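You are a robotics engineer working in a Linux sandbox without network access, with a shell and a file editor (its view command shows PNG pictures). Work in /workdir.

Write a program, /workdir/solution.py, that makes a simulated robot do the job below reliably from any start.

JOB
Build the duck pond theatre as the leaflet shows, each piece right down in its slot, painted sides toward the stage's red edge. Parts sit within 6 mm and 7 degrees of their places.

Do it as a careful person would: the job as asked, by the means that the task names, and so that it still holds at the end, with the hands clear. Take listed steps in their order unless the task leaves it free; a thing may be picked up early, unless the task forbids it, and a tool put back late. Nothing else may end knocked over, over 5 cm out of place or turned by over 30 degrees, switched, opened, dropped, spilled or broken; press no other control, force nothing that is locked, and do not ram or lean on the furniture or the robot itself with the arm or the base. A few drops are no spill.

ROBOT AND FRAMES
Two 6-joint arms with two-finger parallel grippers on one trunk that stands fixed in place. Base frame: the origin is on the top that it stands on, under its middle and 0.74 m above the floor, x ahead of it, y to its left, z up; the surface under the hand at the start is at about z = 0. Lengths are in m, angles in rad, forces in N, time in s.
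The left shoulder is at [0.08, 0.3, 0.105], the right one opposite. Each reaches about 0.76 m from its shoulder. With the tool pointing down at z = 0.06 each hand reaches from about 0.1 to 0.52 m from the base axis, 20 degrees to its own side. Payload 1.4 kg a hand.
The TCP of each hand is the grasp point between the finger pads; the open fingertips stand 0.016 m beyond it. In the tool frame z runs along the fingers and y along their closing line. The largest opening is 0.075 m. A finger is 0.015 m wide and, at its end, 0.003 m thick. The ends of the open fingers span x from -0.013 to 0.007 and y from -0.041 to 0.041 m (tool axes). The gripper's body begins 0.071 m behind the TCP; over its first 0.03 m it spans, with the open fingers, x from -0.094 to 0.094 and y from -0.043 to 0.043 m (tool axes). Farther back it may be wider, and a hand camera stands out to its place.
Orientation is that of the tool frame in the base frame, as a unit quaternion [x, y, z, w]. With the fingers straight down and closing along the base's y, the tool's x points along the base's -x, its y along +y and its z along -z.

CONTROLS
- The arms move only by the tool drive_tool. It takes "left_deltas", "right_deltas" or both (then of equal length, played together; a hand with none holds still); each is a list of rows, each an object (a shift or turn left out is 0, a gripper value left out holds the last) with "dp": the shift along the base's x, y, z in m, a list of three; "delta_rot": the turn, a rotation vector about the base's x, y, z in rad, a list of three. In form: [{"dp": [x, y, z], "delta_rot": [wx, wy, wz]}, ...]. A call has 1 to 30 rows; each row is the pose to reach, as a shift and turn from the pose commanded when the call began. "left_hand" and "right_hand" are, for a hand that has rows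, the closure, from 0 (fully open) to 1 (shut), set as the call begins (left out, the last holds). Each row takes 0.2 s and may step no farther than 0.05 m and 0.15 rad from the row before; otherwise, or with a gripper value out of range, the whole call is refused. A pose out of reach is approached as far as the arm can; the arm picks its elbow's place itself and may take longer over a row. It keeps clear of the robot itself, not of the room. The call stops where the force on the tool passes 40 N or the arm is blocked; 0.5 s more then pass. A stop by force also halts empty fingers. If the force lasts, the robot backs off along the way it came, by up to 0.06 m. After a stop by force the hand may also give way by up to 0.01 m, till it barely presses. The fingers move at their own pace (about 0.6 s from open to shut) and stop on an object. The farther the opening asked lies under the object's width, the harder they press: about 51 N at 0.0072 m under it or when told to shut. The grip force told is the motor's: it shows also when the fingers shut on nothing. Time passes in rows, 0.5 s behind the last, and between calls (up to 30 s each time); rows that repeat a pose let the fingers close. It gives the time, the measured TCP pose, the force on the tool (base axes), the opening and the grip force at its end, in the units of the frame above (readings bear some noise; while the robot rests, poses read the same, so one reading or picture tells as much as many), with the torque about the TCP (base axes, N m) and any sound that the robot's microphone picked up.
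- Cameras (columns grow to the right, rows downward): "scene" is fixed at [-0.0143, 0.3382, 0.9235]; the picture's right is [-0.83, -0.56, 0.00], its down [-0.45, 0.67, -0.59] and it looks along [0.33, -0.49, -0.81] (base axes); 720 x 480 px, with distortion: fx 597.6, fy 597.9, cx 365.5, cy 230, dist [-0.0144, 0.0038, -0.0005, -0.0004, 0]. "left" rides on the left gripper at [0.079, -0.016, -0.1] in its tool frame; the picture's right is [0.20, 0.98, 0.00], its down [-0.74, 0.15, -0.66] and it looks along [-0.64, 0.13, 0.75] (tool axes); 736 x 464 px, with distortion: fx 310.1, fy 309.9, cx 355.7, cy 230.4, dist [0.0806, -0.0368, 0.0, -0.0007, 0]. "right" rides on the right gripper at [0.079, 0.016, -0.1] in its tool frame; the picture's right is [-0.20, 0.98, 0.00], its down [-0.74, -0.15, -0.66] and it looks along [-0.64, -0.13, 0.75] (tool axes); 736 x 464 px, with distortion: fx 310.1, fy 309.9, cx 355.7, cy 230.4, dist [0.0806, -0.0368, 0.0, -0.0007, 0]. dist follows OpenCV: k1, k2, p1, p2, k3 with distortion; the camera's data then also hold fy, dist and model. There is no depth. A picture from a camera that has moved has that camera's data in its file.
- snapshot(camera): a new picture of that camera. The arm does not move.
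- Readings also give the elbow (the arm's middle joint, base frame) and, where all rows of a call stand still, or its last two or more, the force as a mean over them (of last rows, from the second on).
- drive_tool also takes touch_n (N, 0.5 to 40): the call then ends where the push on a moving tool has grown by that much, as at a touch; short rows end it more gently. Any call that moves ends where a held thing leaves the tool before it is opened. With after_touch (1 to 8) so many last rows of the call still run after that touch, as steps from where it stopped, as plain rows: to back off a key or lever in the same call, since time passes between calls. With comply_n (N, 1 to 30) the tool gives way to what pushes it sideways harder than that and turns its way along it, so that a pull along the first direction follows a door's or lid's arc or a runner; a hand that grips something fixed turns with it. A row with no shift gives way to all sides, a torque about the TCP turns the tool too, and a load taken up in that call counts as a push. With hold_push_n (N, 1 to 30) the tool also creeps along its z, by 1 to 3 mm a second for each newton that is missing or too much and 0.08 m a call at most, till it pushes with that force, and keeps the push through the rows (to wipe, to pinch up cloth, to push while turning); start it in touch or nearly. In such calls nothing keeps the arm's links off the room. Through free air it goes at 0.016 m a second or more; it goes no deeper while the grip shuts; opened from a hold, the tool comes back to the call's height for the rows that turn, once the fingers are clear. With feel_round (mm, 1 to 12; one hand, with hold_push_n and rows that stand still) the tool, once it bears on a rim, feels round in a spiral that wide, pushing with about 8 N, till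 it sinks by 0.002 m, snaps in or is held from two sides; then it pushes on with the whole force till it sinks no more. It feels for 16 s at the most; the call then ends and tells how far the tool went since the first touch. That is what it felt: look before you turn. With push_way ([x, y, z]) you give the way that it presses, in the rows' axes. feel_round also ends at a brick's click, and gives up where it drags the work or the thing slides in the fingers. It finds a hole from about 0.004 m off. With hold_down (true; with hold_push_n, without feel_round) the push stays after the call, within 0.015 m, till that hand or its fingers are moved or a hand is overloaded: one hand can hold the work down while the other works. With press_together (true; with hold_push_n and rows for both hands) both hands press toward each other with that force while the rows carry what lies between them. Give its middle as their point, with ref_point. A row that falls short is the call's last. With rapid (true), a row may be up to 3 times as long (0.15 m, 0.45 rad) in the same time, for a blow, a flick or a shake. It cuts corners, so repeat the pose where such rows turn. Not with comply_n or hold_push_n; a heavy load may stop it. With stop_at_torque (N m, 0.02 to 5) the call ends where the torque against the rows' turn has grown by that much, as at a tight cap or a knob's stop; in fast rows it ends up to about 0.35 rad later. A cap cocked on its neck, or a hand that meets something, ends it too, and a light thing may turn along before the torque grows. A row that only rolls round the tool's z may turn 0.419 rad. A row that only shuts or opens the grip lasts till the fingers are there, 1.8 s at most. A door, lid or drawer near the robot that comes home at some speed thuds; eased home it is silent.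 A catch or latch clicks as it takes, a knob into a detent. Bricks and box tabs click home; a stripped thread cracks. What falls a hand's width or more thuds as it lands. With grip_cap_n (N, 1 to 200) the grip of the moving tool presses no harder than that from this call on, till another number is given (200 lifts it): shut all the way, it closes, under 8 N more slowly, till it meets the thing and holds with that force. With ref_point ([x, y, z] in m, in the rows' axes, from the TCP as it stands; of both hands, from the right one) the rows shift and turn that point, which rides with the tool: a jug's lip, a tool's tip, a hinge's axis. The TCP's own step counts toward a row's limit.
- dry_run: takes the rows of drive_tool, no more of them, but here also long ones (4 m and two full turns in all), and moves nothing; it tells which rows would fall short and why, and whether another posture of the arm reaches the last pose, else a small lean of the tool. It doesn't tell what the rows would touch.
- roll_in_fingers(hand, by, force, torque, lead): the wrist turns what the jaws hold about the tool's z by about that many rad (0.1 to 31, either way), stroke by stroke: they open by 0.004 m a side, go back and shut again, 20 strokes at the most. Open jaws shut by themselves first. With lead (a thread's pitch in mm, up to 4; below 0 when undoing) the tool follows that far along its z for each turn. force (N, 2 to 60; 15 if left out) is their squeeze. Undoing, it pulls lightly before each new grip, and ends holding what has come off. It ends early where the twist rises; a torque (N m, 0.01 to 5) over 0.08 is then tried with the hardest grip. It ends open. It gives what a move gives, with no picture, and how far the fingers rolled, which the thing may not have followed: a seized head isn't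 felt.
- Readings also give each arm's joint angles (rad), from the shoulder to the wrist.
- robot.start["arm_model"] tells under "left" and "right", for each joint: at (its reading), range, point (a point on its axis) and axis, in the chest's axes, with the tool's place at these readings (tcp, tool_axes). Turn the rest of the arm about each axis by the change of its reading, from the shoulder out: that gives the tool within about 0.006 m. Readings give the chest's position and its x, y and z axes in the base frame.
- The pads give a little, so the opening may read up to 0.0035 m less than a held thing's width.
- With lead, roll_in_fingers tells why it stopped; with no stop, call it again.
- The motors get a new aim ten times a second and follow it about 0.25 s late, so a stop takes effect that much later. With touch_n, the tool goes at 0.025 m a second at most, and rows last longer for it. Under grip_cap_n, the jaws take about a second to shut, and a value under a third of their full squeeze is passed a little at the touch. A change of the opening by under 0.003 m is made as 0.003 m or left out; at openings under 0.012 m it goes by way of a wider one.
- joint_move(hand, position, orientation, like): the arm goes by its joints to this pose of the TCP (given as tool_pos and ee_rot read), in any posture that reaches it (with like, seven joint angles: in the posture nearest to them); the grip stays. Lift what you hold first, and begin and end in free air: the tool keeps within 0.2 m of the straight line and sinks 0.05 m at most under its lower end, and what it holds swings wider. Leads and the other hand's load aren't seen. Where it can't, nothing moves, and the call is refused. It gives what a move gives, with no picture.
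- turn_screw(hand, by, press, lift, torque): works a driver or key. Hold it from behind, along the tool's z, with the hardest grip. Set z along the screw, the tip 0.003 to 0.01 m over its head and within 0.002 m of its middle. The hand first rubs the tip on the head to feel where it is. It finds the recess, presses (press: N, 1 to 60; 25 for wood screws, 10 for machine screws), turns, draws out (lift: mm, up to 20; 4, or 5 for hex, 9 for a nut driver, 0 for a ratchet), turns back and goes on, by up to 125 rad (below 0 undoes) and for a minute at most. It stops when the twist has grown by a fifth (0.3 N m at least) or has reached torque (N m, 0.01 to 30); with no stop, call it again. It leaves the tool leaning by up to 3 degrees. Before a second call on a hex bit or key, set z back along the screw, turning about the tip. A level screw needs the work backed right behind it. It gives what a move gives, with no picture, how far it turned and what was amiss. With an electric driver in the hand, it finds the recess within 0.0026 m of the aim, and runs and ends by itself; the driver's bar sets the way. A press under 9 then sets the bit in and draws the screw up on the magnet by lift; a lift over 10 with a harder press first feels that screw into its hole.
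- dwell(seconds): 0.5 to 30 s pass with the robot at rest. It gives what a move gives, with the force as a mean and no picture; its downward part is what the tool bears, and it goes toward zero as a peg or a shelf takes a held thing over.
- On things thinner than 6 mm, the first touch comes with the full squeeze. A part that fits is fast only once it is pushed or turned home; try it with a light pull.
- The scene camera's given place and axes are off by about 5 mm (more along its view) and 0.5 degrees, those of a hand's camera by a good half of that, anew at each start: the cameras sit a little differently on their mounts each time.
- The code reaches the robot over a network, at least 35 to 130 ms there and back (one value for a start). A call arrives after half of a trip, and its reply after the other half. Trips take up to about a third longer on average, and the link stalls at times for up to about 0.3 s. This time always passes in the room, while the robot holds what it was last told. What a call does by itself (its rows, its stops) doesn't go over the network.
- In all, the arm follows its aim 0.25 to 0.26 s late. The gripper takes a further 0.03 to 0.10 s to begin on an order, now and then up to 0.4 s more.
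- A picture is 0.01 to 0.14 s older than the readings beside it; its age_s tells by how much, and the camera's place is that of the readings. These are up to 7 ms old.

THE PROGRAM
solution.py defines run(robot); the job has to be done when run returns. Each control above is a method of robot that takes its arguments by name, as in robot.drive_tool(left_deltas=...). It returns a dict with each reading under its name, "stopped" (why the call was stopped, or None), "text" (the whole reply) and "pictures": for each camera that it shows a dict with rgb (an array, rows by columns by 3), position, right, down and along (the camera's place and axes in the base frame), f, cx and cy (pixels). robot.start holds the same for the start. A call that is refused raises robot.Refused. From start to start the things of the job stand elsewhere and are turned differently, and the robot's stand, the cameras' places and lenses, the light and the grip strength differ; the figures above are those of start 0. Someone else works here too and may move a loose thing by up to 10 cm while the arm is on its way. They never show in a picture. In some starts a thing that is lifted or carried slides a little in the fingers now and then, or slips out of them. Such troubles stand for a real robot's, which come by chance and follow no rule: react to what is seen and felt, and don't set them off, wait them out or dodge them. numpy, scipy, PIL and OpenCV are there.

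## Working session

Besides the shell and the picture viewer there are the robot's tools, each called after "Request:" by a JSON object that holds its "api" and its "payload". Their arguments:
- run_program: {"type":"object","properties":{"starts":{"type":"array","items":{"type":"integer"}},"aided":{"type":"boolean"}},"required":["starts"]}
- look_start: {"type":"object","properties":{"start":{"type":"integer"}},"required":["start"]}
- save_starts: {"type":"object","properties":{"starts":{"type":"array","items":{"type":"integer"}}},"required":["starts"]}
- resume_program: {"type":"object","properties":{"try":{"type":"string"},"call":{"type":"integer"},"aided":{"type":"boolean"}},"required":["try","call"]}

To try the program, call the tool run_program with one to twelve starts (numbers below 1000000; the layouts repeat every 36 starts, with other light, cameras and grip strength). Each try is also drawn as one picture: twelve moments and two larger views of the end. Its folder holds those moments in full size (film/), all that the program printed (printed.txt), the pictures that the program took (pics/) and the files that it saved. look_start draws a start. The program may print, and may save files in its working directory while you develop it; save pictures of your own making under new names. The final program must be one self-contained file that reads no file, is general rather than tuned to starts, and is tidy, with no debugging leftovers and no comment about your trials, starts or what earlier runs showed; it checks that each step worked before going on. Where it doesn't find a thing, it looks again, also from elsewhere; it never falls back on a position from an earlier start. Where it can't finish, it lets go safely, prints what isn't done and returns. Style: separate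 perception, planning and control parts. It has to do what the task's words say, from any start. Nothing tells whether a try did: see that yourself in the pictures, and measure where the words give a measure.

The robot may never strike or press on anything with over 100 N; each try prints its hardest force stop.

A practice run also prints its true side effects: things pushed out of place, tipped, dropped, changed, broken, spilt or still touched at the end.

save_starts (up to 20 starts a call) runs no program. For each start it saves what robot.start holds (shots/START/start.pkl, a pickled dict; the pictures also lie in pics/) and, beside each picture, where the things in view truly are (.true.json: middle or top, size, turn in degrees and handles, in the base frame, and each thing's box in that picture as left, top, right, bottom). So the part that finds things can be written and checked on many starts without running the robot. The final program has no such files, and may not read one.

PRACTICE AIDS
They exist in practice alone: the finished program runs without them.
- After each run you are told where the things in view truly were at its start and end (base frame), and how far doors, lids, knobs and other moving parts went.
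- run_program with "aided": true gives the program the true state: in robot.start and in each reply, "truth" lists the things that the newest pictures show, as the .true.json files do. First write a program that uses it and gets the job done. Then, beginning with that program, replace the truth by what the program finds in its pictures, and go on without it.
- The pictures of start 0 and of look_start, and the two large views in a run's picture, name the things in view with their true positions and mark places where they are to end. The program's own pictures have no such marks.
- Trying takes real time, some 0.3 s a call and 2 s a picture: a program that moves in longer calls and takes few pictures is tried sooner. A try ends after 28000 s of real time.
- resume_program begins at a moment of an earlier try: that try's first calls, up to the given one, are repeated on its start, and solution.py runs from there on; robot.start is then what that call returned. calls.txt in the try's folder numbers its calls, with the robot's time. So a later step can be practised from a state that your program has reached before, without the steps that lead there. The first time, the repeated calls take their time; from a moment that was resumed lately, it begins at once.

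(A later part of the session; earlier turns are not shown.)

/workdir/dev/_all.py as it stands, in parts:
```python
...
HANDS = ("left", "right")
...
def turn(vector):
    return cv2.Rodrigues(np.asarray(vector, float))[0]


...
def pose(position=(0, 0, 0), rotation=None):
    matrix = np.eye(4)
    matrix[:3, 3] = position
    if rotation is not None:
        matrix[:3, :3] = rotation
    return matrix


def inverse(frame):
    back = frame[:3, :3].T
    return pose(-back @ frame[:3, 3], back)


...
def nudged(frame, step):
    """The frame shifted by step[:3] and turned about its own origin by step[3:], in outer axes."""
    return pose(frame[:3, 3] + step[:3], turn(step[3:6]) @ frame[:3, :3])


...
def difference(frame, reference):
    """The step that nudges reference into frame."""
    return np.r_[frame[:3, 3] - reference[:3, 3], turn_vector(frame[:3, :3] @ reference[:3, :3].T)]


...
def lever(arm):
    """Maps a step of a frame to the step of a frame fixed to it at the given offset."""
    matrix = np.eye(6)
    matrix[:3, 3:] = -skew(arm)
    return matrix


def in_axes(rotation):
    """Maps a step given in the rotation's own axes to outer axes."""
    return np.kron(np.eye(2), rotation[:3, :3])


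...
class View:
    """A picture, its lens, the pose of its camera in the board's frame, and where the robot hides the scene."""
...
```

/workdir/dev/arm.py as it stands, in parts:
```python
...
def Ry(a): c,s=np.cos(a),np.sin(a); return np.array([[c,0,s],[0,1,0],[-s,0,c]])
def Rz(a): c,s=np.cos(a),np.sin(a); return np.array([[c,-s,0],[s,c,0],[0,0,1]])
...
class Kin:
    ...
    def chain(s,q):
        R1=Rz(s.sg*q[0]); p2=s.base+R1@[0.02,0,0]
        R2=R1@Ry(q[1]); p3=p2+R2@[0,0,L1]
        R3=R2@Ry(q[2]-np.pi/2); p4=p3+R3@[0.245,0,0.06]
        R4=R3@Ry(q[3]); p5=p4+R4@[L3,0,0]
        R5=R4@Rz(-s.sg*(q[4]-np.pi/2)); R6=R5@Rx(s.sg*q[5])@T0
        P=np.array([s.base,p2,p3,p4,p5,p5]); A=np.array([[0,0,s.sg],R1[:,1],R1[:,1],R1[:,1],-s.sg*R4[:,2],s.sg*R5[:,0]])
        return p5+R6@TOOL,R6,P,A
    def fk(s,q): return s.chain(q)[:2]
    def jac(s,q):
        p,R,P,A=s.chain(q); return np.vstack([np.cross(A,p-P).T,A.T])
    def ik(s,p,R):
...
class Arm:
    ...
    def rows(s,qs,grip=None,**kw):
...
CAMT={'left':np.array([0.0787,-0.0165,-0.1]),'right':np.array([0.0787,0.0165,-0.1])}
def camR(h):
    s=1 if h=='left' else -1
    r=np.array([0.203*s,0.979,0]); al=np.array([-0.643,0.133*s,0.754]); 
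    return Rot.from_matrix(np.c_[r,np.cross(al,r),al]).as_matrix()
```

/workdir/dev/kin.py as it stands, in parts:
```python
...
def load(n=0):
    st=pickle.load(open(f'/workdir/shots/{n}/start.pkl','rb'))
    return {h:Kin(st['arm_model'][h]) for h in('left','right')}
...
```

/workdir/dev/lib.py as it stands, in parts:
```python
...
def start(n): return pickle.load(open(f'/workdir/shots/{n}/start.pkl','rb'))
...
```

```bash
cd /workdir; cat dev/lib.py dev/arm.py dev/coll.py
```

```text
import glob,pickle,json,os,sys,time
_src=''.join(open(f).read()+'\n\n' for f in sorted(glob.glob('/workdir/src/p*.py')))
open('/workdir/dev/_all.py','w').write(_src)
exec(compile(_src,'/workdir/dev/_all.py','exec'))
np.set_printoptions(precision=4,suppress=True,linewidth=180)
def save(n,im): cv2.imwrite('/workdir/pics/'+n+'.png',np.ascontiguousarray(np.clip(im,0,255).astype(np.uint8)[...,::-1]))
def start(n): return pickle.load(open(f'/workdir/shots/{n}/start.pkl','rb'))
def truth(n): return json.load(open(f'/workdir/shots/{n}/pics/000_scene.true.json'))['things']
def stage_xy(n):
    t=[x for x in truth(n) if x['name']=='sky flat'][0]['centre']
    return np.array([t[0]-0.182,t[1]-0.267])
def draw(view,sets,sc=1,flip=True,text='',hid=True):
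    im=view.image.copy()
    if hid: im[view.hidden>0]=im[view.hidden>0]*0.6+[0,0,60]
    im=cv2.resize(im,None,fx=sc,fy=sc,interpolation=cv2.INTER_CUBIC); im=np.clip(im,0,255).astype(np.uint8)
    for e in sets:
        if e.view is not view: continue
        px=view.project(e.points()); m=e.misses if e.misses is not None else np.zeros(len(e))
        for p,k in zip(px,m):
            cv2.circle(im,tuple(np.round(((p+.5)*sc-.5)*16).astype(int)),14,(0,0,255) if k<1 else (255,0,0),-1,cv2.LINE_AA,4)
    if flip: im=np.ascontiguousarray(im[::-1,::-1])
    cv2.putText(im,text,(5,18),0,0.55,(255,0,255),2)
    return im
def grid(ims,cols):
    ims=[cv2.resize(i,ims[0].shape[1::-1]) for i in ims]
    while len(ims)%cols: ims.append(ims[0]*0)
    return np.vstack([np.hstack(ims[i:i+cols]) for i in range(0,len(ims),cols)])
def ortho(view,o,u,v,w,h,scene=None):
    j,i=np.meshgrid(np.arange(w),np.arange(h))
    P=(np.array(o)+j[...,None]*np.array(u)+i[...,None]*np.array(v)).reshape(-1,3)
    m=view.project(P).reshape(h,w,2).astype(np.float32); ok=view.shows(P,1).reshape(h,w)
    return cv2.remap(view.image,m[...,0],m[...,1],cv2.INTER_CUBIC),ok
import numpy as np, pickle
from scipy.spatial.transform import Rotation as Rot
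def rv(v): return Rot.from_rotvec(v).as_matrix()
def lg(R): return Rot.from_matrix(R).as_rotvec()
def Rx(a): c,s=np.cos(a),np.sin(a); return np.array([[1,0,0],[0,c,-s],[0,s,c]])
def Ry(a): c,s=np.cos(a),np.sin(a); return np.array([[c,0,s],[0,1,0],[-s,0,c]])
def Rz(a): c,s=np.cos(a),np.sin(a); return np.array([[c,-s,0],[s,c,0],[0,0,1]])
DOWN=np.diag([-1.,1,-1])
T0=np.array([[0,0,1.],[0,1,0],[-1,0,0]])
LO=np.array([-2.583,-1.536,0.035,-1.536,0.035,-2.059]); HI=np.array([3.019,2.059,3.054,1.536,3.107,2.059])
L1=0.264; L2=np.hypot(0.245,0.06); A2=np.arctan2(0.06,0.245); L3=0.074; TOOL=np.array([0.044,0,0.1662])
class Kin:
    def __init__(s,h):
        s.h=h; s.sg=1 if h=='right' else -1; s.base=np.array([0.06,-0.3*s.sg,0.105])
    def chain(s,q):
        R1=Rz(s.sg*q[0]); p2=s.base+R1@[0.02,0,0]
        R2=R1@Ry(q[1]); p3=p2+R2@[0,0,L1]
        R3=R2@Ry(q[2]-np.pi/2); p4=p3+R3@[0.245,0,0.06]
        R4=R3@Ry(q[3]); p5=p4+R4@[L3,0,0]
        R5=R4@Rz(-s.sg*(q[4]-np.pi/2)); R6=R5@Rx(s.sg*q[5])@T0
        P=np.array([s.base,p2,p3,p4,p5,p5]); A=np.array([[0,0,s.sg],R1[:,1],R1[:,1],R1[:,1],-s.sg*R4[:,2],s.sg*R5[:,0]])
        return p5+R6@TOOL,R6,P,A
    def fk(s,q): return s.chain(q)[:2]
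    def jac(s,q):
        p,R,P,A=s.chain(q); return np.vstack([np.cross(A,p-P).T,A.T])
    def ik(s,p,R):
        W=np.asarray(p)-R@TOOL-s.base; a=np.arctan2(W[1],W[0]); M=Rz(-a)@R@T0.T
        psi=np.arcsin(np.clip(M[1,0],-1,1)); th=np.arctan2(-M[2,0],M[0,0])
        if th<-np.pi/2: th+=2*np.pi
        N=(Ry(th)@Rz(psi)).T@M; roll=np.arctan2(N[2,1],N[1,1])
        r=np.hypot(W[0],W[1])-0.02-L3*np.cos(th); z=W[2]+L3*np.sin(th); d=np.hypot(r,z)
        if d>L1+L2-1e-4 or d<0.03: return None
        e=np.arccos((d*d-L1*L1-L2*L2)/(2*L1*L2)); q1=np.arctan2(r,z)-np.arctan2(L2*np.sin(e),L1+L2*np.cos(e)); q2=e+A2
        return np.array([s.sg*a,q1,q2,th-q1-(q2-np.pi/2),np.pi/2-s.sg*psi,s.sg*roll])
    def margin(s,q):
        if q is None: return -9
        return min((q-LO).min(),(HI-q).min(),(q[2]-A2)*0.4)
def toolR(camside,tilt):
    z=np.array([0,0,-1.]); x=np.array([0,camside,0.]); y=np.cross(z,x)
    return Rx(tilt)@np.c_[x,y,z]
def qof(r,h): return np.array(r[h+'_joint angles'])[[0,1,3,4,5,6]]
class Arm:
    def __init__(s,robot,h,log):
        s.robot=robot; s.h=h; s.k=Kin(h); s.r=robot.start; s.log=log
        s.qc=qof(s.r,h)
    def note(s,r,kind):
        s.r=r; s.log.append(dict(kind=kind,h=s.h,qc=s.qc.copy(),r=r)); return r
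    @property
    def q(s): return qof(s.r,s.h)
    @property
    def p(s): return np.array(s.r[s.h+'_tool_pos'])
    @property
    def R(s): return Rot.from_quat(s.r[s.h+'_ee_rot']).as_matrix()
    def sync(s,q):
        p,R=s.k.fk(q)
        r=s.robot.joint_move(hand=s.h,position=list(p),orientation=list(Rot.from_matrix(R).as_quat()),like=list(np.insert(q,2,0)))
        s.qc=np.array(q); return s.note(r,'jm')
    def rows(s,qs,grip=None,**kw):
        p0,R0=s.k.fk(s.qc); rows=[]
        for q in qs:
            p,R=s.k.fk(q); rows.append({'dp':list(p-p0),'delta_rot':list(lg(R@R0.T))})
        kw[s.h+'_deltas']=rows
        if grip is not None: kw[s.h+'_hand']=grip
        r=s.robot.drive_tool(**kw); s.qc=np.array(qs[-1])
        if r['stopped'] or 'out of reach' in r['text']: print('!!',r['stopped'],[l for l in r['text'].split('\n') if ':' not in l[:22] ])
        return s.note(r,'dt')
    def jgo(s,q,grip=None,step=0.035):
        q0=s.qc.copy(); n=1
        while True:
            qs=[q0+(q-q0)*i/n for i in range(n+1)]; F=[s.k.fk(x) for x in qs]
            if all(np.linalg.norm(a[0]-b[0])<step and np.linalg.norm(lg(a[1]@b[1].T))<0.14 for a,b in zip(F,F[1:])): break
            n+=1
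        qs=qs[1:]
        for i in range(0,len(qs),20): r=s.rows(qs[i:i+20],grip)
        return r
    def go(s,p,R,grip=None):
        q=s.k.ik(p,R); assert s.k.margin(q)>0,(p,q)
        return s.jgo(q,grip)
    def line(s,p,R=None,step=0.02,grip=None,**kw):
        p0,R0=s.k.fk(s.qc); R=R0 if R is None else R; w=lg(R@R0.T)
        n=int(max(1,np.ceil(np.linalg.norm(p-p0)/step),np.ceil(np.linalg.norm(w)/0.12)))
        qs=[s.k.ik(p0+(p-p0)*(i+1)/n,rv(w*(i+1)/n)@R0) for i in range(n)]
        assert min(s.k.margin(q) for q in qs)>0
        for i in range(0,len(qs),30): r=s.rows(qs[i:i+30],grip,**kw)
        return r
    def snap(s,c=None,tag=''):
        r=s.robot.snapshot(camera=c or s.h); s.log.append(dict(kind='pic',h=c or s.h,qc=s.qc.copy(),r=s.r,pic=r['pictures'][c or s.h],truth=r.get('truth'),tag=tag)); return r['pictures'][c or s.h]
CAMT={'left':np.array([0.0787,-0.0165,-0.1]),'right':np.array([0.0787,0.0165,-0.1])}
def camR(h):
    s=1 if h=='left' else -1
    r=np.array([0.203*s,0.979,0]); al=np.array([-0.643,0.133*s,0.754]); 
    return Rot.from_matrix(np.c_[r,np.cross(al,r),al]).as_matrix()
from arm import *
def hand_spheres(h,gap):
    S=[]
    for z,xb,t in [(0.0135,-0.008,0.003),(0.005,-0.011,0.0045),(-0.005,-0.015,0.007),(-0.018,-0.028,0.011),(-0.032,-0.046,0.016),(-0.046,-0.064,0.021),(-0.06,-0.085,0.024)]:
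        r=max(t/2,0.0025); n=max(2,int(np.ceil((0.007-xb)/max(2*r,0.008))))
        for x in np.linspace(0.007-r*.8,xb+r*.8,n):
            for s in(1,-1): S.append([x,s*(gap/2+t/2),z,r])
    for x in np.linspace(-0.084,-0.003,5):
        for y in np.linspace(-0.036,0.036,5): S.append([x,y,-0.082,0.013])
    for z in(-0.115,-0.14,-0.165): S.append([-0.044,0,z,0.034])
    S.append([-0.085,0,-0.108,0.02])
    c=CAMT[h]+[0.008,np.sign(CAMT[h][1])*0.002,-0.009]; S.append([*c,0.02])
    for u in np.linspace(0.2,0.85,6): S.append([*(c+(np.array([-0.02,0,-0.135])-c)*u),0.007])
    return np.array(S)
def body(k,q,S):
    p,R,P,A=k.chain(q)
    pts=[np.c_[p+S[:,:3]@R.T,S[:,3]]]
    u=np.linspace(0,1,6)[:,None]
    pts.append(np.c_[P[1]+(P[2]-P[1])*u[1:],np.full(5,0.045)]); pts.append(np.c_[P[2]+(P[3]-P[2])*u,np.full(6,0.045)])
    up=np.cross(A[3],P[3]-P[4]); up/=np.linalg.norm(up)
    pts.append([[*P[4],0.04],[*(P[4]+up*0.045),0.04]])
    return np.vstack(pts)
def boxes(stage,things):
    B=[]
    def add(c,sz): B.append([*c,*(np.array(sz)/2)])
    for t in things:
        if t['name'][:3]=='the': continue
        add(t['centre'],[t['size'][1],t['size'][0],t['size'][2]])
    x,y=stage
    add([x,y,0.019],[0.197,0.26,0.02]); add([x+0.047,y,0.0045],[0.32,0.76,0.009]); add([0.3,0,-0.05],[1.2,2,0.1])
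    for dx in(0.182,0.112,0.042,-0.023):
        for s in(1,-1): add([x+dx,y+s*0.267,0.018],[0.024,0.195,0.018])
    add([x-0.081,y+0.267,0.035],[0.03,0.06,0.05])
    for i in range(5): add([x+0.35+0.015*i,y-0.03,0.03+0.055*i],[0.2-0.03*i,0.5,0.06])
    add([0,0,0.4],[0.13,0.13,0.8]); add([0.1,0,0.68],[0.3,0.14,0.2])
    add([0.85,0,0.5],[0.2,3,1]); add([0.3,0.78,0.5],[2,0.2,1]); add([0.3,-0.95,0.5],[2,0.2,1])
    return np.array(B)
def clear(pts,B):
    d=np.abs(pts[:,None,:3]-B[:,:3])-B[:,3:]
    return (np.linalg.norm(np.maximum(d,0),axis=2)+np.minimum(d.max(2),0)-pts[:,3:]).min()
def rrt(ok,q0,q1,rng,res=0.05):
    def edge(a,b):
        n=int(np.abs(a-b).max()/res)+1
        return all(ok(a+(b-a)*(i+1)/n) for i in rng.permutation(n))
    if edge(q0,q1): return [q1]
    lo=np.maximum(np.minimum(q0,q1)-0.9,LO+.05); hi=np.minimum(np.maximum(q0,q1)+0.9,HI-.05)
    T=[([q0],[-1]),([q1],[-1])]
    for it in range(1500):
        N,P=T[it%2]; t=rng.uniform(lo,hi); i=int(np.argmin(np.abs(np.array(N)-t).sum(1))); d=t-N[i]; n=N[i]+d*min(1,0.4/np.abs(d).max())
        if not edge(N[i],n): continue
        N.append(n);P.append(i); N2,P2=T[1-it%2]; j=int(np.argmin(np.abs(np.array(N2)-n).sum(1)))
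        if edge(n,N2[j]):
            def tr(N,P,i):
                o=[]
                while i>=0: o.append(N[i]); i=P[i]
                return o
            path=tr(N,P,len(N)-1)[::-1]+tr(N2,P2,j)
            if it%2: path=path[::-1]
            out=[];i=0
            while i<len(path)-1:
                j=next(j for j in range(len(path)-1,i,-1) if j==i+1 or edge(path[i],path[j])); out.append(path[j]); i=j
            return out
```

View /workdir/start0/pics/000_scene.png

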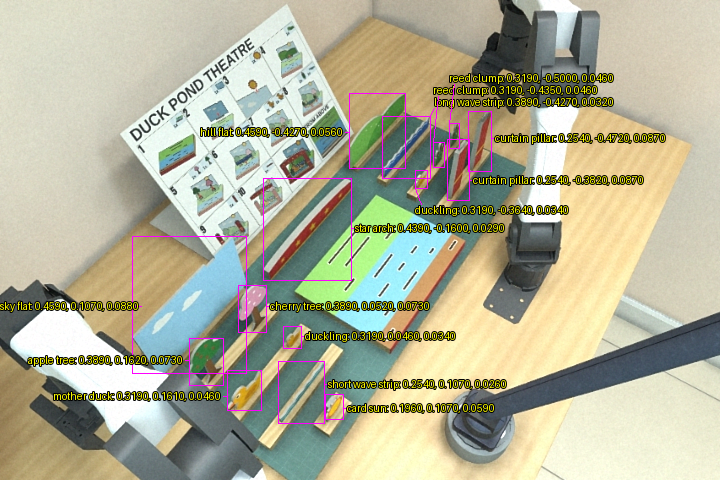

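```bash
cd /workdir; cat dev/t2.py dev/t3.py dev/t4.py dev/ba.py; cat shots/0/pics/000_scene.true.json | head -80; ls runs/008_start0 runs/008_start0/pics | head -30
```

```text
from lib import *
import arm as A
T=truth(0); xy=stage_xy(0); B=pose([*xy,0])
board=Body(board_shape(),np.eye(4))
occ=[]
for t in T:
    if t['name'][:3]=='the': continue
    c=(np.array(t['centre'])-[*xy,0])*1000; s=np.array(t['size'])*1000
    occ.append(Prism(rectangle(c[1]-s[0]/2,c[1]+s[0]/2,max(24,c[2]-s[2]/2) if t['name']!='star arch' else 9,c[2]+s[2]/2),(c[0]-s[1]/2,c[0]+s[1]/2),(100,100,100),(100,100,100)))
occ=Body(Shape(occ),np.eye(4))
def mask(v):
    g=cv2.GaussianBlur(v.image,(0,0),1); m=((g.max(2)-g.min(2)<22)&(g.max(2)<150)).astype(np.uint8)
    n,l=cv2.connectedComponents(m); m=np.isin(l,[x for x in np.unique(l[-5:,250:500]) if x]).astype(np.uint8)
    m=cv2.morphologyEx(m,cv2.MORPH_CLOSE,np.ones((15,15),np.uint8)); v.hidden=cv2.dilate(m,np.ones((9,9),np.uint8))
if __name__=='__main__':
  L=pickle.load(open('/workdir/runs/008_start0/log.pkl','rb')); rng=np.random.default_rng(0); out={}; ims=[]
  for i,e in enumerate(L[:227]):
    if e['kind']!='pic': continue
    v=View(e['pic']); v.pose=inverse(B)@v.told; p0=v.pose.copy(); mask(v); t=time.time()
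    best=None
    for tr in range(4):
        v.pose=p0.copy()
        f=Fit([v],[board],[board,occ],[v],spread([.008]*3,[.04]*3)); f.hunt(rng); f.refine()
        if best is None or f.support()[1]>best[0][1]: best=(f.support(),v.pose.copy(),draw(v,f.sets,text=f'{i} {f.support()}'),f.covariance())
        if f.support()[1]>0.6: break
    d=difference(best[1],p0); print(i,e['h'],e['tag'],best[0][0],'%.2f'%best[0][1],d[:3]*1000,np.degrees(d[3:]),tr,'%.1f'%(time.time()-t))
    out[i]=(best[0],best[1],best[3]); ims.append(best[2])
  pickle.dump(out,open('poses8.pkl','wb'))
  save('a',cv2.resize(grid(ims[0:9]+ims[44:47],3),None,fx=.9,fy=.9,interpolation=cv2.INTER_AREA))
from ba import *
import t2
par=dict(sx0=-98,sx1=98,sy=130,top=29,grass=12,bank=-70,w=2.2,wp=2.2,mat=9,mx0=-113,mx1=207,my=380,rt=24,rw=11.5,rl=95,ry=267,r0=182,r1=112,r2=42,r3=-23,ux0=-95,ux1=-65,uy0=237,uy1=297,ut=24)
for k,(x,y,l) in SLOTS.items(): par[k+'x']=x; par[k+'y']=y; par[k+'l']=l
par={k:v+0.00137*(i%7+1) for i,(k,v) in enumerate(par.items())}
def build(p):
    decals=[(rectangle(p['grass'],p['sx1'],-p['sy'],p['sy']),GRASS),(rectangle(p['sx0'],p['bank'],-p['sy'],p['sy']),BANK)]
    for k in SLOTS:
        x,y,l=p[k+'x'],p[k+'y'],p[k+'l']; w=p['wp'] if k in('p1','p2') else p['w']

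        decals.append((rectangle(x-w,x+w,y-l/2,y+l/2),HOLE))
    prisms=[Prism(rectangle(p['sx0'],p['sx1'],-p['sy'],p['sy']),(p['mat'],p['top']),POND,(110,95,65),decals=decals,flat=True),
      Prism(rectangle(p['mx0'],p['mx1'],-p['my'],p['my']),(0,p['mat']),MAT,(170,145,100),flat=True)]
    for k in range(4):
        x=p['r%d'%k]
        for y in (p['ry'],-p['ry']):
            prisms.append(Prism(rectangle(x-p['rw'],x+p['rw'],y-p['rl'],y+p['rl']),(p['mat'],p['rt']),WOOD,WOOD_SIDE,flat=True))
    prisms.append(Prism(rectangle(p['ux0'],p['ux1'],p['uy0'],p['uy1']),(p['mat'],p['ut']),WOOD,WOOD_SIDE,flat=True))
    return Shape(prisms)
L=pickle.load(open('/workdir/runs/008_start0/log.pkl','rb')); P=pickle.load(open('poses8.pkl','rb')); V=[]
for i in P:
    v=View(L[i]['pic']); v.pose=P[i][1]; t2.mask(v); v.i=i; V.append(v)
bundle(build,par,V,[spread([.004]*3,[.02]*3)]*len(V),[t2.occ],fixed=('sy','top','sx1','skyy'),iters=6)
pickle.dump({v.i:v.pose for v in V},open('poses8b.pkl','wb'))
from lib import *
import t2
L=pickle.load(open('/workdir/runs/008_start0/log.pkl','rb')); P=pickle.load(open('poses8b.pkl','rb')); V=[]
for i in P:
    v=View(L[i]['pic']); v.pose=P[i]; t2.mask(v); v.i=i; V.append(v)
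xy=stage_xy(0)
def sheet(name,k,res,nbest=3,pad=8):
    t=[t for t in truth(0) if t['name']==name][k]; c=np.array(t['centre'])-[*xy,0]; s=t['size']
    x=c[0]-s[1]/2; hw=np.ceil(s[0]*500+pad)/1000; top=np.ceil(t['foot_top_z'][1]*1000+pad)/1000; bot=0.02 if name!='star arch' else 0.004
    w=int(round(2*hw/res)); h=int(round((top-bot)/res)); sc=[]
    pts=np.array([[x,c[1]+a*s[0]/2,z] for a in np.linspace(-1,1,7) for z in np.linspace(0.03,t['foot_top_z'][1],7)])
    for v in V:
        ok=v.shows(pts); e=v.pose[:3,3]; d=np.linalg.norm(pts-e,axis=1)
        ok&=trace(e,unit(pts-e),[t2.occ])[0]>d-0.003
        sc.append(ok.mean()**3*(x-e[0])/np.linalg.norm(c-e)**3)
    ims=[];got=[]
    for i in np.argsort(sc)[::-1]:
        if any(np.linalg.norm(V[i].pose[:3,3]-V[j].pose[:3,3])<0.01 for j in got): continue
        got.append(i); im,ok=ortho(V[i],[x,c[1]+hw,top],[0,-res,0],[0,0,-res],w,h); im=np.clip(im,0,255).astype(np.uint8)
        for yy in range(-130,131,10):
            u=int(round((hw-yy/1000)/res)); cv2.line(im,(u,h-8),(u,h),(255,0,255),1); cv2.putText(im,str(yy),(u-8,h-10),0,0.33,(255,0,255),1)
        for zz in range(-20,160,10):
            u=int(round((top-0.024-zz/1000)/res)); cv2.line(im,(0,u),(8,u),(255,0,255),1); cv2.putText(im,str(zz),(9,u+3),0,0.33,(255,0,255),1)
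        cv2.putText(im,str(V[i].i),(30,14),0,0.5,(255,0,0),1); ims.append(im)
        if len(got)==nbest: break
    return ims
def pack(rows):
    rows=[np.hstack([np.pad(i,((0,max(j.shape[0] for j in r)-i.shape[0]),(0,4),(0,0))) for i in r]) for r in rows]; W=max(r.shape[1] for r in rows)
    return np.vstack([np.pad(r,((0,4),(0,W-r.shape[1]),(0,0))) for r in rows])
if __name__=='__main__':
  save('a',pack([sheet('sky flat',0,.00035),sheet('hill flat',0,.00035),sheet('long wave strip',0,.0002,2),sheet('short wave strip',0,.0002),sheet('star arch',0,.0003,2)]))
  save('b',pack([sheet('apple tree',0,.00025)+sheet('cherry tree',0,.00025),sheet('mother duck',0,.00018,2)+sheet('duckling',0,.00013,1)+sheet('duckling',1,.00013,1),sheet('reed clump',0,.00016,2)+sheet('card sun',0,.00015,2)+sheet('curtain pillar',0,.0003,3)]))
from lib import *
def bundle(build,par,views,covs,others,fixed=(),iters=4,prior=3.0,body_of=None,verbose=True):
    """build(par)->Shape in board frame"""
    names=[k for k in par if k not in fixed]
    for it in range(iters):
        sh=build(par); body=Body(sh,np.eye(4)); D=[]
        for k in names:
            p=dict(par); p[k]+=1e-5; s2=build(p); assert len(s2.points)==len(sh.points),k; D.append((s2.points-sh.points)/1e-5)
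        D=np.stack(D,2); n=len(names); H=np.eye(n+1)/prior**2; g=np.zeros(n+1); sup=[]
        for v,C in zip(views,covs):
            f=Fit([v],[body],[body]+others,[v],C).refine(((5,(2.0,1.2)),(4,(1.2,1.0))))
            if not f.sets: continue
            e=f.sets[0]; gaps,w=e.weigh(2.0 if it<iters-2 else 1.0); sup.append(f.support()[1])
            Jc=np.einsum('nc,ncp->np',e.normals,f._rates(e)); Jp=np.einsum('nc,ncd,ndp->np',e.normals,v.pixel_rates(e.points()),D[e.index])
            Jp=np.c_[Jp,np.sign(e.tints.sum(1))]
            Hc=(Jc.T*w)@Jc+np.eye(6)*.3; Hcp=(Jc.T*w)@Jp; K=np.linalg.solve(Hc,Hcp)
            H+=(Jp.T*w)@Jp-Hcp.T@K; g+=(Jp.T*w)@gaps-K.T@((Jc.T*w)@gaps)
        d=np.linalg.solve(H,g); sd=np.sqrt(np.diag(np.linalg.inv(H)))
        for k,x in zip(names,d): par[k]+=x
        print(it,'support %.3f'%np.mean(sup),'max step %.2f'%np.abs(d[:-1]).max(),'bias px %.3f'%d[-1])
    if verbose: print('  '.join('%s=%.2f(%.2f)'%(k,par[k],s) for k,s in zip(names,sd)))
    return par
{"time_s": 0.0, "things": [{"name": "sky flat", "centre": [0.459, 0.107, 0.088], "size": [0.21, 0.004, 0.153], "yaw": -90.0, "tilt": 0, "foot_top_z": [0.011, 0.164], "box": [132, 236, 246, 373]}, {"name": "hill flat", "centre": [0.459, -0.427, 0.056], "size": [0.206, 0.004, 0.089], "yaw": -90.0, "tilt": 0, "foot_top_z": [0.011, 0.1], "box": [349, 93, 405, 168]}, {"name": "apple tree", "centre": [0.389, 0.162, 0.073], "size": [0.063, 0.004, 0.123], "yaw": -90.0, "tilt": 0, "foot_top_z": [0.011, 0.134], "box": [189, 338, 223, 385]}, {"name": "cherry tree", "centre": [0.389, 0.052, 0.073], "size": [0.063, 0.004, 0.123], "yaw": -90.0, "tilt": 0, "foot_top_z": [0.011, 0.134], "box": [238, 285, 266, 332]}, {"name": "long wave strip", "centre": [0.389, -0.427, 0.032], "size": [0.176, 0.004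, 0.043], "yaw": -90.0, "tilt": 0, "foot_top_z": [0.011, 0.054], "box": [382, 116, 430, 178]}, {"name": "mother duck", "centre": [0.319, 0.161, 0.046], "size": [0.072, 0.004, 0.07], "yaw": -90.0, "tilt": 0, "foot_top_z": [0.011, 0.081], "box": [227, 370, 261, 410]}, {"name": "duckling", "centre": [0.319, 0.046, 0.034], "size": [0.042, 0.004, 0.046], "yaw": -90.0, "tilt": 1, "foot_top_z": [0.011, 0.057], "box": [283, 326, 301, 348]}, {"name": "duckling", "centre": [0.319, -0.364, 0.034], "size": [0.042, 0.004, 0.046], "yaw": -90.0, "tilt": 1, "foot_top_z": [0.011, 0.057], "box": [415, 170, 427, 188]}, {"name": "short wave strip", "centre": [0.254, 0.107, 0.026], "size": [0.11, 0.004, 0.03], "yaw": -90.0, "tilt": 0, "foot_top_z": [0.011, 0.041], "box": [278, 361, 324, 423]}, {"name": "reed clump", "centre": [0.319, -0.435, 0.046], "size": [0.03, 0.004, 0.071], "yaw": -90.0, "tilt": 0, "foot_top_z": [0.011, 0.082], "box": [433, 142, 444, 167]}, {"name": "reed clump", "centre": [0.319, -0.5, 0.046], "size": [0.03, 0.004, 0.071], "yaw": -90.0, "tilt": 0, "foot_top_z": [0.011, 0.082], "box": [449, 123, 459, 148]}, {"name": "card sun", "centre": [0.196, 0.107, 0.059], "size": [0.039, 0.011, 0.039], "yaw": -90.0, "tilt": 0, "foot_top_z": [0.04, 0.079], "box": [325, 394, 343, 419]}, {"name": "curtain pillar", "centre": [0.254, -0.382, 0.087], "size": [0.036, 0.01, 0.151], "yaw": -90.0, "tilt": 0, "foot_top_z": [0.011, 0.162], "box": [447, 139, 469, 200]}, {"name": "curtain pillar", "centre": [0.254, -0.472, 0.087], "size": [0.036, 0.01, 0.151], "yaw": -90.0, "tilt": 0, "foot_top_z": [0.011, 0.162], "box": [468, 111, 491, 171]}, {"name": "star arch", "centre": [0.439, -0.16, 0.029], "size": [0.256, 0.013, 0.039], "yaw": -90.0, "tilt": 0, "foot_top_z": [0.009, 0.048], "box": [263,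 178, 351, 280]}]}runs/008_start0:
calls.txt
film
film.png
log.pkl
pics
printed.txt
solution.py

runs/008_start0/pics:
000_left.json
000_left.png
000_right.json
000_right.png
000_scene.json
000_scene.png
008_right.json
008_right.png
011_right.json
011_right.png
015_right.json
015_right.png
018_right.json
018_right.png
022_right.json
022_right.png
025_right.json
025_right.png
028_right.json
028_right.png
```

```bash
cd /workdir/dev; cat > t5.py <<'EOF'
from lib import *
import arm as A
from scipy.optimize import least_squares
L=pickle.load(open('/workdir/runs/008_start0/log.pkl','rb')); P=pickle.load(open('poses8b.pkl','rb'))
print([ (i,L[i]['h'],L[i]['tag']) for i in P][:80])
def qread(r,h):
    k=A.Kin(h); return k.ik(np.array(r[h+'_tool_pos']),Rotation.from_quat(r[h+'_ee_rot']).as_matrix())
def grav(k,q):
    p,R,Pj,Ax=k.chain(q)
    pts=[(1,(Pj[1]+Pj[2])/2,0.9),(2,(Pj[2]+Pj[3])/2,0.9),(3,(Pj[3]+Pj[4])/2,0.45),(4,Pj[4],0.4),(5,p+R@[-0.04,0,-0.11],0.7)]
    t=np.zeros(6)
    for j,c,m in pts:
        for a in range(j+1): t[a]+=np.cross(c-Pj[a],[0,0,-9.81*m])@Ax[a]
    return t
for h in HANDS:
    k=A.Kin(h); I=[i for i in P if L[i]['h']==h]; D=[]
    for i in I:
        e=L[i]; q=qread(e['r'],h); T=pose(*k.fk(q)); told=View(e['pic']).told
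        D.append((q,e['qc']-q,grav(k,q),inverse(T)@told,P[i]))
    M=np.array([difference(d[3],D[0][3]) for d in D]); print(h,len(I),'told mount scatter',M.std(0)*1000); print(np.mean([d[3] for d in D],0))
    mount=D[0][3]
    def res(x,mode,full=False):
        B=pose([0.277+x[0],-0.16+x[1],x[2]],turn(x[3:6])); m=nudged(mount,x[6:12]); out=[]
        for q,lag,g,_,C in D:
            qq=q+x[12:18]
            if 'f' in mode: qq=qq+x[18:24]*g
            if 'b' in mode: qq=qq+x[24:30]*np.tanh(g/0.05)
            if 'd' in mode: qq=qq+x[30:36]*np.tanh(lag/0.004)
            T=pose(*k.fk(qq)); d=difference(B@C@inverse(m),T); out.append(d)
        out=np.array(out)
        if full: return out
        return np.r_[(out/np.r_[[.0005]*3,[.002]*3]).ravel(),x/np.r_[[.001]*3,[.001,.001,.005],[.003]*3,[.005]*3,[.03]*6,[.02]*6,[.02]*6,[.01]*6]]
    for mode in('','f','fb','fbd'):
        x=least_squares(res,np.zeros(36),args=(mode,),loss='soft_l1',x_scale=.01).x; o=res(x,mode,True)
        print(mode,'rms mm/mrad',o.std(0)*1000); print((x.reshape(6,6)*1000).round(1))
    print('grav range',np.min([d[2] for d in D],0),np.max([d[2] for d in D],0))
EOF
python t5.py
```

```text
[(6, 'right', 'long wave strip'), (9, 'right', 'long wave strip'), (12, 'right', 'hill flat'), (15, 'right', 'stage'), (18, 'right', 'stage'), (21, 'right', 'stage'), (24, 'right', 'stage'), (27, 'right', 'star arch'), (30, 'right', 'star arch'), (33, 'right', 'curtain pillar'), (36, 'right', 'stage'), (39, 'right', 'stage'), (42, 'right', 'stage'), (45, 'right', 'stage'), (48, 'right', 'hill flat'), (51, 'right', 'curtain pillar'), (54, 'right', 'duckling'), (57, 'right', 'reed clump'), (60, 'right', 'long wave strip'), (63, 'right', 'duckling'), (66, 'right', 'star arch'), (69, 'right', 'duckling'), (74, 'right',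 'reed clump'), (77, 'right', 'reed clump'), (80, 'right', 'curtain pillar'), (83, 'right', 'curtain pillar'), (86, 'right', 'curtain pillar'), (89, 'right', 'reed clump'), (92, 'right', 'reed clump'), (95, 'right', 'curtain pillar'), (100, 'right', 'stage'), (103, 'right', 'stage'), (107, 'right', 'stage'), (110, 'right', 'stage'), (113, 'right', 'stage'), (116, 'right', 'stage'), (119, 'right', 'reed clump'), (122, 'right', 'hill flat'), (127, 'left', 'duckling'), (130, 'left', 'stage'), (133, 'left', 'stage'), (136, 'left', 'stage'), (139, 'left', 'stage'), (143, 'left', 'stage'), (146, 'left', 'stage'), (149, 'left', 'stage'), (152, 'left', 'sky flat'), (155, 'left', 'sky flat'), (158, 'left', 'card sun'), (161, 'left', 'card sun'), (164, 'left', 'short wave strip'), (167, 'left', 'apple tree'), (170, 'left', 'mother duck'), (173, 'left', 'cherry tree'), (176, 'left', 'stage'), (179, 'left', 'stage'), (182, 'left', 'stage'), (185, 'left', 'stage'), (188, 'left', 'cherry tree'), (192, 'left', 'mother duck'), (195, 'left', 'apple tree'), (198, 'left', 'duckling'), (201, 'left', 'short wave strip'), (204, 'left', 'card sun'), (208, 'left', 'mother duck'), (212, 'left', 'sky flat'), (215, 'left', 'duckling'), (218, 'left', 'stage'), (221, 'left', 'stage'), (224, 'left', 'cherry tree')]
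left 32 told mount scatter [0.3348 0.2686 0.2508 0.8002 0.8974 0.6857]
[[ 0.2024 -0.7385 -0.6431  0.0787]
 [ 0.9793  0.1527  0.133  -0.0164]
 [-0.     -0.6567  0.7541 -0.0998]
 [ 0.      0.      0.      1.    ]]
 rms mm/mrad [0.6555 0.5995 0.4378 2.7845 2.3595 2.1138]
[[-1.6  2.6  0.9 -6.6 17.6  9.4]
 [-2.3 -1.1 -1.5 -2.4 -2.7 -0.2]
 [ 3.7  8.2  4.3 16.4 45.6 25.2]
 [ 0.   0.   0.   0.   0.   0. ]
 [ 0.   0.   0.   0.   0.   0. ]
 [ 0.   0.   0.   0.   0.   0. ]]
f rms mm/mrad [0.5268 0.5806 0.3219 1.4038 1.2059 2.0282]
[[-1.7  3.9 -0.7 -2.3 19.6 10.1]
 [-2.3 -1.2 -0.8 -3.4 -2.7 -0.1]
 [ 2.6  3.4 -2.8 17.6 46.1 23.9]
 [ 0.   0.8  1.1  7.9 13.6  9.4]
 [ 0.   0.   0.   0.   0.   0. ]
 [ 0.   0.   0.   0.   0.   0. ]]
fb rms mm/mrad [0.5298 0.5808 0.3247 1.3672 1.1728 2.0536]
[[-1.7  3.9 -0.7 -2.1 19.6 10.1]
 [-2.3 -1.2 -0.8 -3.4 -2.7 -0.1]
 [ 2.7  2.5 -2.3 17.7 46.2 23.9]
 [ 0.   0.8  1.2  7.6 13.2 -0. ]
 [ 0.   1.1 -1.   0.1  0.1  1.6]
 [ 0.   0.   0.   0.   0.   0. ]]
fbd rms mm/mrad [0.4895 0.4618 0.2635 1.0422 1.0609 1.8241]
[[-1.7  4.  -0.9 -1.1 19.2  9.8]
 [-2.3 -1.2 -1.  -3.2 -2.8 -0.1]
 [ 2.8  2.4 -3.8 16.9 47.1 23.5]
 [-0.   1.   1.4  6.2  9.8 -0.1]
 [-0.   1.1 -1.7  2.   0.8  1.1]
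 [-2.1 -1.  -0.  -0.3 -0.8 -0.3]]
grav range [ 0.      1.3817  4.9258  0.0168 -0.3363 -0.0262] [0.     8.7633 6.0151 1.2905 0.3025 0.0243]
right 38 told mount scatter [0.4103 0.3577 0.3478 0.7675 0.7947 0.8181]
[[-0.2031 -0.7383 -0.6432  0.0787]
 [ 0.9791 -0.1532 -0.1335  0.0169]
 [ 0.     -0.6569  0.754  -0.0997]
 [ 0.      0.      0.      1.    ]]
 rms mm/mrad [1.0727 0.5907 0.5194 3.068  3.893  3.7927]
[[-3.4  0.   0.9 -0.1 12.7 -6.3]
 [-2.3 -3.  -1.3 -2.9  0.2  1.4]
 [ 1.5  3.3  6.8  7.2 18.8 47.2]
 [ 0.   0.   0.   0.   0.   0. ]
 [ 0.   0.   0.   0.   0.   0. ]
 [ 0.   0.   0.   0.   0.   0. ]]
f rms mm/mrad [1.0316 0.6003 0.4648 1.7008 3.095  3.5521]
[[-3.9  0.  -1.1 -0.  15.2 -5.5]
 [-2.3 -3.1 -0.4 -2.   0.2  1.4]
 [ 1.7  1.9  4.5  3.1 18.1 46. ]
 [ 0.   0.5  1.1  8.4 14.3 -1.5]
 [ 0.   0.   0.   0.   0.   0. ]
 [ 0.   0.   0.   0.   0.   0. ]]
fb rms mm/mrad [1.0075 0.5815 0.4706 1.4737 2.9581 3.5623]
[[-3.8  0.  -1.3 -0.  14.9 -5.8]
 [-2.3 -3.1 -0.3 -0.8  0.   1.4]
 [ 1.5  1.4  5.3  2.2 17.2 45.8]
 [ 0.   0.5  0.6  4.2  9.3  0. ]
 [ 0.   0.6  2.3  2.7  1.1 -1. ]
 [ 0.   0.   0.   0.   0.   0. ]]
fbd rms mm/mrad [1.0036 0.4454 0.4478 1.547  2.9449 2.8393]
[[-3.3  0.  -0.9 -0.1 15.2 -5.7]
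 [-2.1 -3.  -0.2 -1.3  0.   1.4]
 [ 2.   3.4  0.7  4.5 17.8 46.1]
 [ 0.   0.3  1.1  3.2 11.1 -0. ]
 [-0.   1.5  0.3  2.6  0.3  0.2]
 [-2.9 -0.1 -0.1 -0.1 -0.6 -0.7]]
grav range [ 0.      1.4771  4.1933 -0.3687 -0.3287 -0.0173] [0.     8.1844 5.6901 0.7871 0.252  0.0208]
```

```bash
cd /workdir/dev; python -c "
from lib import *
s=start(0); import json
for j in s['arm_model']['right'].items(): print(j)
print(s.keys())
"
cat > t5.py <<'EOF'
from lib import *
import arm as A
from scipy.optimize import least_squares
L=pickle.load(open('/workdir/runs/008_start0/log.pkl','rb')); P=pickle.load(open('poses8b.pkl','rb'))
def qread(r,h):
    k=A.Kin(h); return k.ik(np.array(r[h+'_tool_pos']),Rotation.from_quat(r[h+'_ee_rot']).as_matrix())
def grav(k,q):
    p,R,Pj,Ax=k.chain(q)
    pts=[(1,(Pj[1]+Pj[2])/2,0.9),(2,(Pj[2]+Pj[3])/2,0.9),(3,(Pj[3]+Pj[4])/2,0.45),(4,Pj[4],0.4),(5,p+R@[-0.04,0,-0.11],0.7)]
    t=np.zeros(6)
    for j,c,m in pts:
        for a in range(j+1): t[a]+=np.cross(c-Pj[a],[0,0,-9.81*m])@Ax[a]
    return t
def frames(k,q):
    R1=A.Rz(k.sg*q[0]); R2=R1@A.Ry(q[1]); R3=R2@A.Ry(q[2]-np.pi/2); R4=R3@A.Ry(q[3]); R5=R4@A.Rz(-k.sg*(q[4]-np.pi/2))
    return [R1,R2,R3,R4,R5]
for h in HANDS:
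    k=A.Kin(h); I=[i for i in P if L[i]['h']==h]; rows=[];y=[]; Q=[]
    mount=pose(A.CAMT[h],A.camR(h))
    for i in I:
        e=L[i]; q=qread(e['r'],h); T=pose(*k.fk(q)); J=k.jac(q); g=grav(k,q); lag=e['qc']-q; p=T[:3,3]
        y.append(difference(pose([0.277,-0.16,0])@P[i]@inverse(mount),T)); c={}
        for n,col in enumerate(lever(p-k.base).T): c['base%d'%n]=col
        for n,col in enumerate((lever(p-(T@mount)[:3,3])@in_axes(T)).T): c['mount%d'%n]=col
        for n in range(6):
            c['off%d'%n]=J[:,n]; c['flex%d'%n]=J[:,n]*g[n]; c['gback%d'%n]=J[:,n]*np.tanh(g[n]/0.02); c['dir%d'%n]=J[:,n]*np.tanh(lag[n]/0.003); c['gain%d'%n]=J[:,n]*q[n]
            c['sin%d'%n]=J[:,n]*np.sin(q[n]); c['cos%d'%n]=J[:,n]*np.cos(q[n])
        Pj=k.chain(q)[2]
        for n,F in enumerate(frames(k,q)):
            for m,col in enumerate((lever(p-Pj[n+1])@in_axes(F)).T): c['link%d_%d'%(n,m)]=col
        rows.append(c); Q.append(np.r_[q,g,lag])
    names=list(rows[0]); W=1/np.r_[[.0003]*3,[.001]*3]; X=np.array([[c[n]*W for n in names] for c in rows]).transpose(0,2,1).reshape(-1,len(names)); Y=(np.array(y)*W).ravel()
    S=[n for n in names if n[:3] in('bas','mou','off')]
    def fit(S):
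        a=X[:,[names.index(n) for n in S]]; x=np.linalg.solve(a.T@a+np.eye(len(S))/.03**2,a.T@Y); r=Y-a@x; return (r**2).sum(),x,r.reshape(-1,6)/W
    print(h,fit(S)[0])
    for it in range(9):
        b=min((n for n in names if n not in S),key=lambda n:fit(S+[n])[0]); S.append(b); f=fit(S); print(b,round(f[0]),'%.1f'%(f[1][-1]*1000),f[2].std(0)*1000)
    print({n:round(v*1000,1) for n,v in zip(S,f[1].tolist())})
EOF
python t5.py
```

```text
('at', [-0.96744, 0.4215, 0.0, 1.34757, 1.37514, 1.58127, -0.95138])
('range', [[-2.58309, 3.01942], [-1.53589, 2.05949], [0.0, 0.0], [0.03491, 3.05433], [-1.53589, 1.53589], [0.03491, 3.10669], [-2.05949, 2.05949]])
('point', [[0.06, -0.3, -0.0409], [0.0714, -0.3165, 0.0], [0.0714, -0.3165, 0.0], [0.1326, -0.4054, 0.2409], [0.2756, -0.6129, 0.2515], [0.2979, -0.6453, 0.1774], [0.2751, -0.6129, 0.1422]])
('axis', [[0.0, 0.0, 1.0], [0.8235, 0.5674, 0.0], [0.0, 0.0, 0.0], [0.8235, 0.5674, 0.0], [0.8235, 0.5674, 0.0], [-0.5674, 0.8235, 0.0026], [-0.0101, -0.0038, -0.9999]])
('slides', [False, False, False, False, False, False, False])
('tcp', [0.2298, -0.6127, 0.0117])
('tool_axes', [[-0.9998, 0.0161, 0.01], [0.0161, 0.9999, -0.004], [-0.0101, -0.0038, -0.9999]])
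dict_keys(['stopped', 'text', 'time_s', 'left_tool_pos', 'left_ee_rot', 'left_force', 'left_moment', 'left_finger_gap', 'left_gripper_force', 'left_joint angles', 'left_elbow', 'right_tool_pos', 'right_ee_rot', 'right_force', 'right_moment', 'right_finger_gap', 'right_gripper_force', 'right_joint angles', 'right_elbow', 'chest position', 'chest axes', 'pictures', 'arm_model'])
left 966.018715709871
flex4 804 14.4 [0.6509 0.6275 0.5764 2.305  1.6653 2.0329]
flex3 647 6.4 [0.6182 0.6155 0.4912 1.7593 1.3556 2.0136]
flex1 510 0.9 [0.5409 0.5596 0.4018 1.4016 1.1548 2.0251]
dir0 423 -1.5 [0.4853 0.4883 0.3951 1.381  1.1606 1.72  ]
cos0 384 5.5 [0.4362 0.4443 0.3982 1.4045 1.1878 1.5925]
dir1 363 -0.7 [0.4324 0.435  0.3735 1.2356 1.2223 1.6084]
link4_4 344 -1.6 [0.4219 0.4322 0.3771 1.2081 1.2983 1.4005]
link0_3 326 2.9 [0.424  0.4476 0.3208 1.0848 1.3208 1.3794]
sin0 313 7.2 [0.3968 0.4438 0.3181 1.0777 1.3155 1.3518]
{'base0': 4.4, 'base1': -1.8, 'base2': -3.1, 'base3': -0.4, 'base4': -20.1, 'base5': 0.7, 'mount0': -2.9, 'mount1': -2.6, 'mount2': -1.2, 'mount3': -4.6, 'mount4': -2.7, 'mount5': -12.1, 'off0': -0.7, 'off1': 5.6, 'off2': 1.7, 'off3': 19.1, 'off4': 45.0, 'off5': 12.5, 'flex4': 19.8, 'flex3': 7.7, 'flex1': 1.0, 'dir0': -1.6, 'cos0': 13.4, 'dir1': -1.0, 'link4_4': -1.8, 'link0_3': 3.0, 'sin0': 7.2}
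right 2198.8194308910934
gback3 1827 3.9 [0.9429 0.6262 0.5528 2.4006 3.1568 3.8294]
dir0 1565 -2.4 [0.9328 0.4714 0.5149 2.3393 3.2664 3.1487]
gain4 1356 -5.4 [0.972  0.5031 0.5233 1.6263 2.7898 2.9814]
link1_3 1273 4.0 [0.9232 0.5319 0.5283 1.6075 2.7514 2.7594]
link3_0 1197 -2.3 [0.8905 0.4709 0.4873 1.6548 2.717  2.7285]
gain5 1126 -1.7 [0.8983 0.4617 0.4864 1.6211 2.6899 2.4052]
flex4 1097 -41.8 [0.889  0.4609 0.4809 1.6869 2.4936 2.4651]
link0_3 1072 2.4 [0.8793 0.458  0.492  1.6829 2.4271 2.4187]
link2_0 1039 -1.1 [0.8762 0.4577 0.42   1.7035 2.3751 2.4378]
{'base0': 2.9, 'base1': -1.5, 'base2': -3.3, 'base3': -0.9, 'base4': -16.1, 'base5': 4.7, 'mount0': -2.1, 'mount1': -0.2, 'mount2': -0.0, 'mount3': -1.0, 'mount4': -0.4, 'mount5': 24.1, 'off0': 4.7, 'off1': 10.2, 'off2': 9.4, 'off3': -1.9, 'off4': 54.7, 'off5': 24.1, 'gback3': 3.9, 'dir0': -2.9, 'gain4': -19.7, 'link1_3': 4.1, 'link3_0': -1.9, 'gain5': -1.4, 'flex4': -42.0, 'link0_3': 2.8, 'link2_0': -1.1}
```

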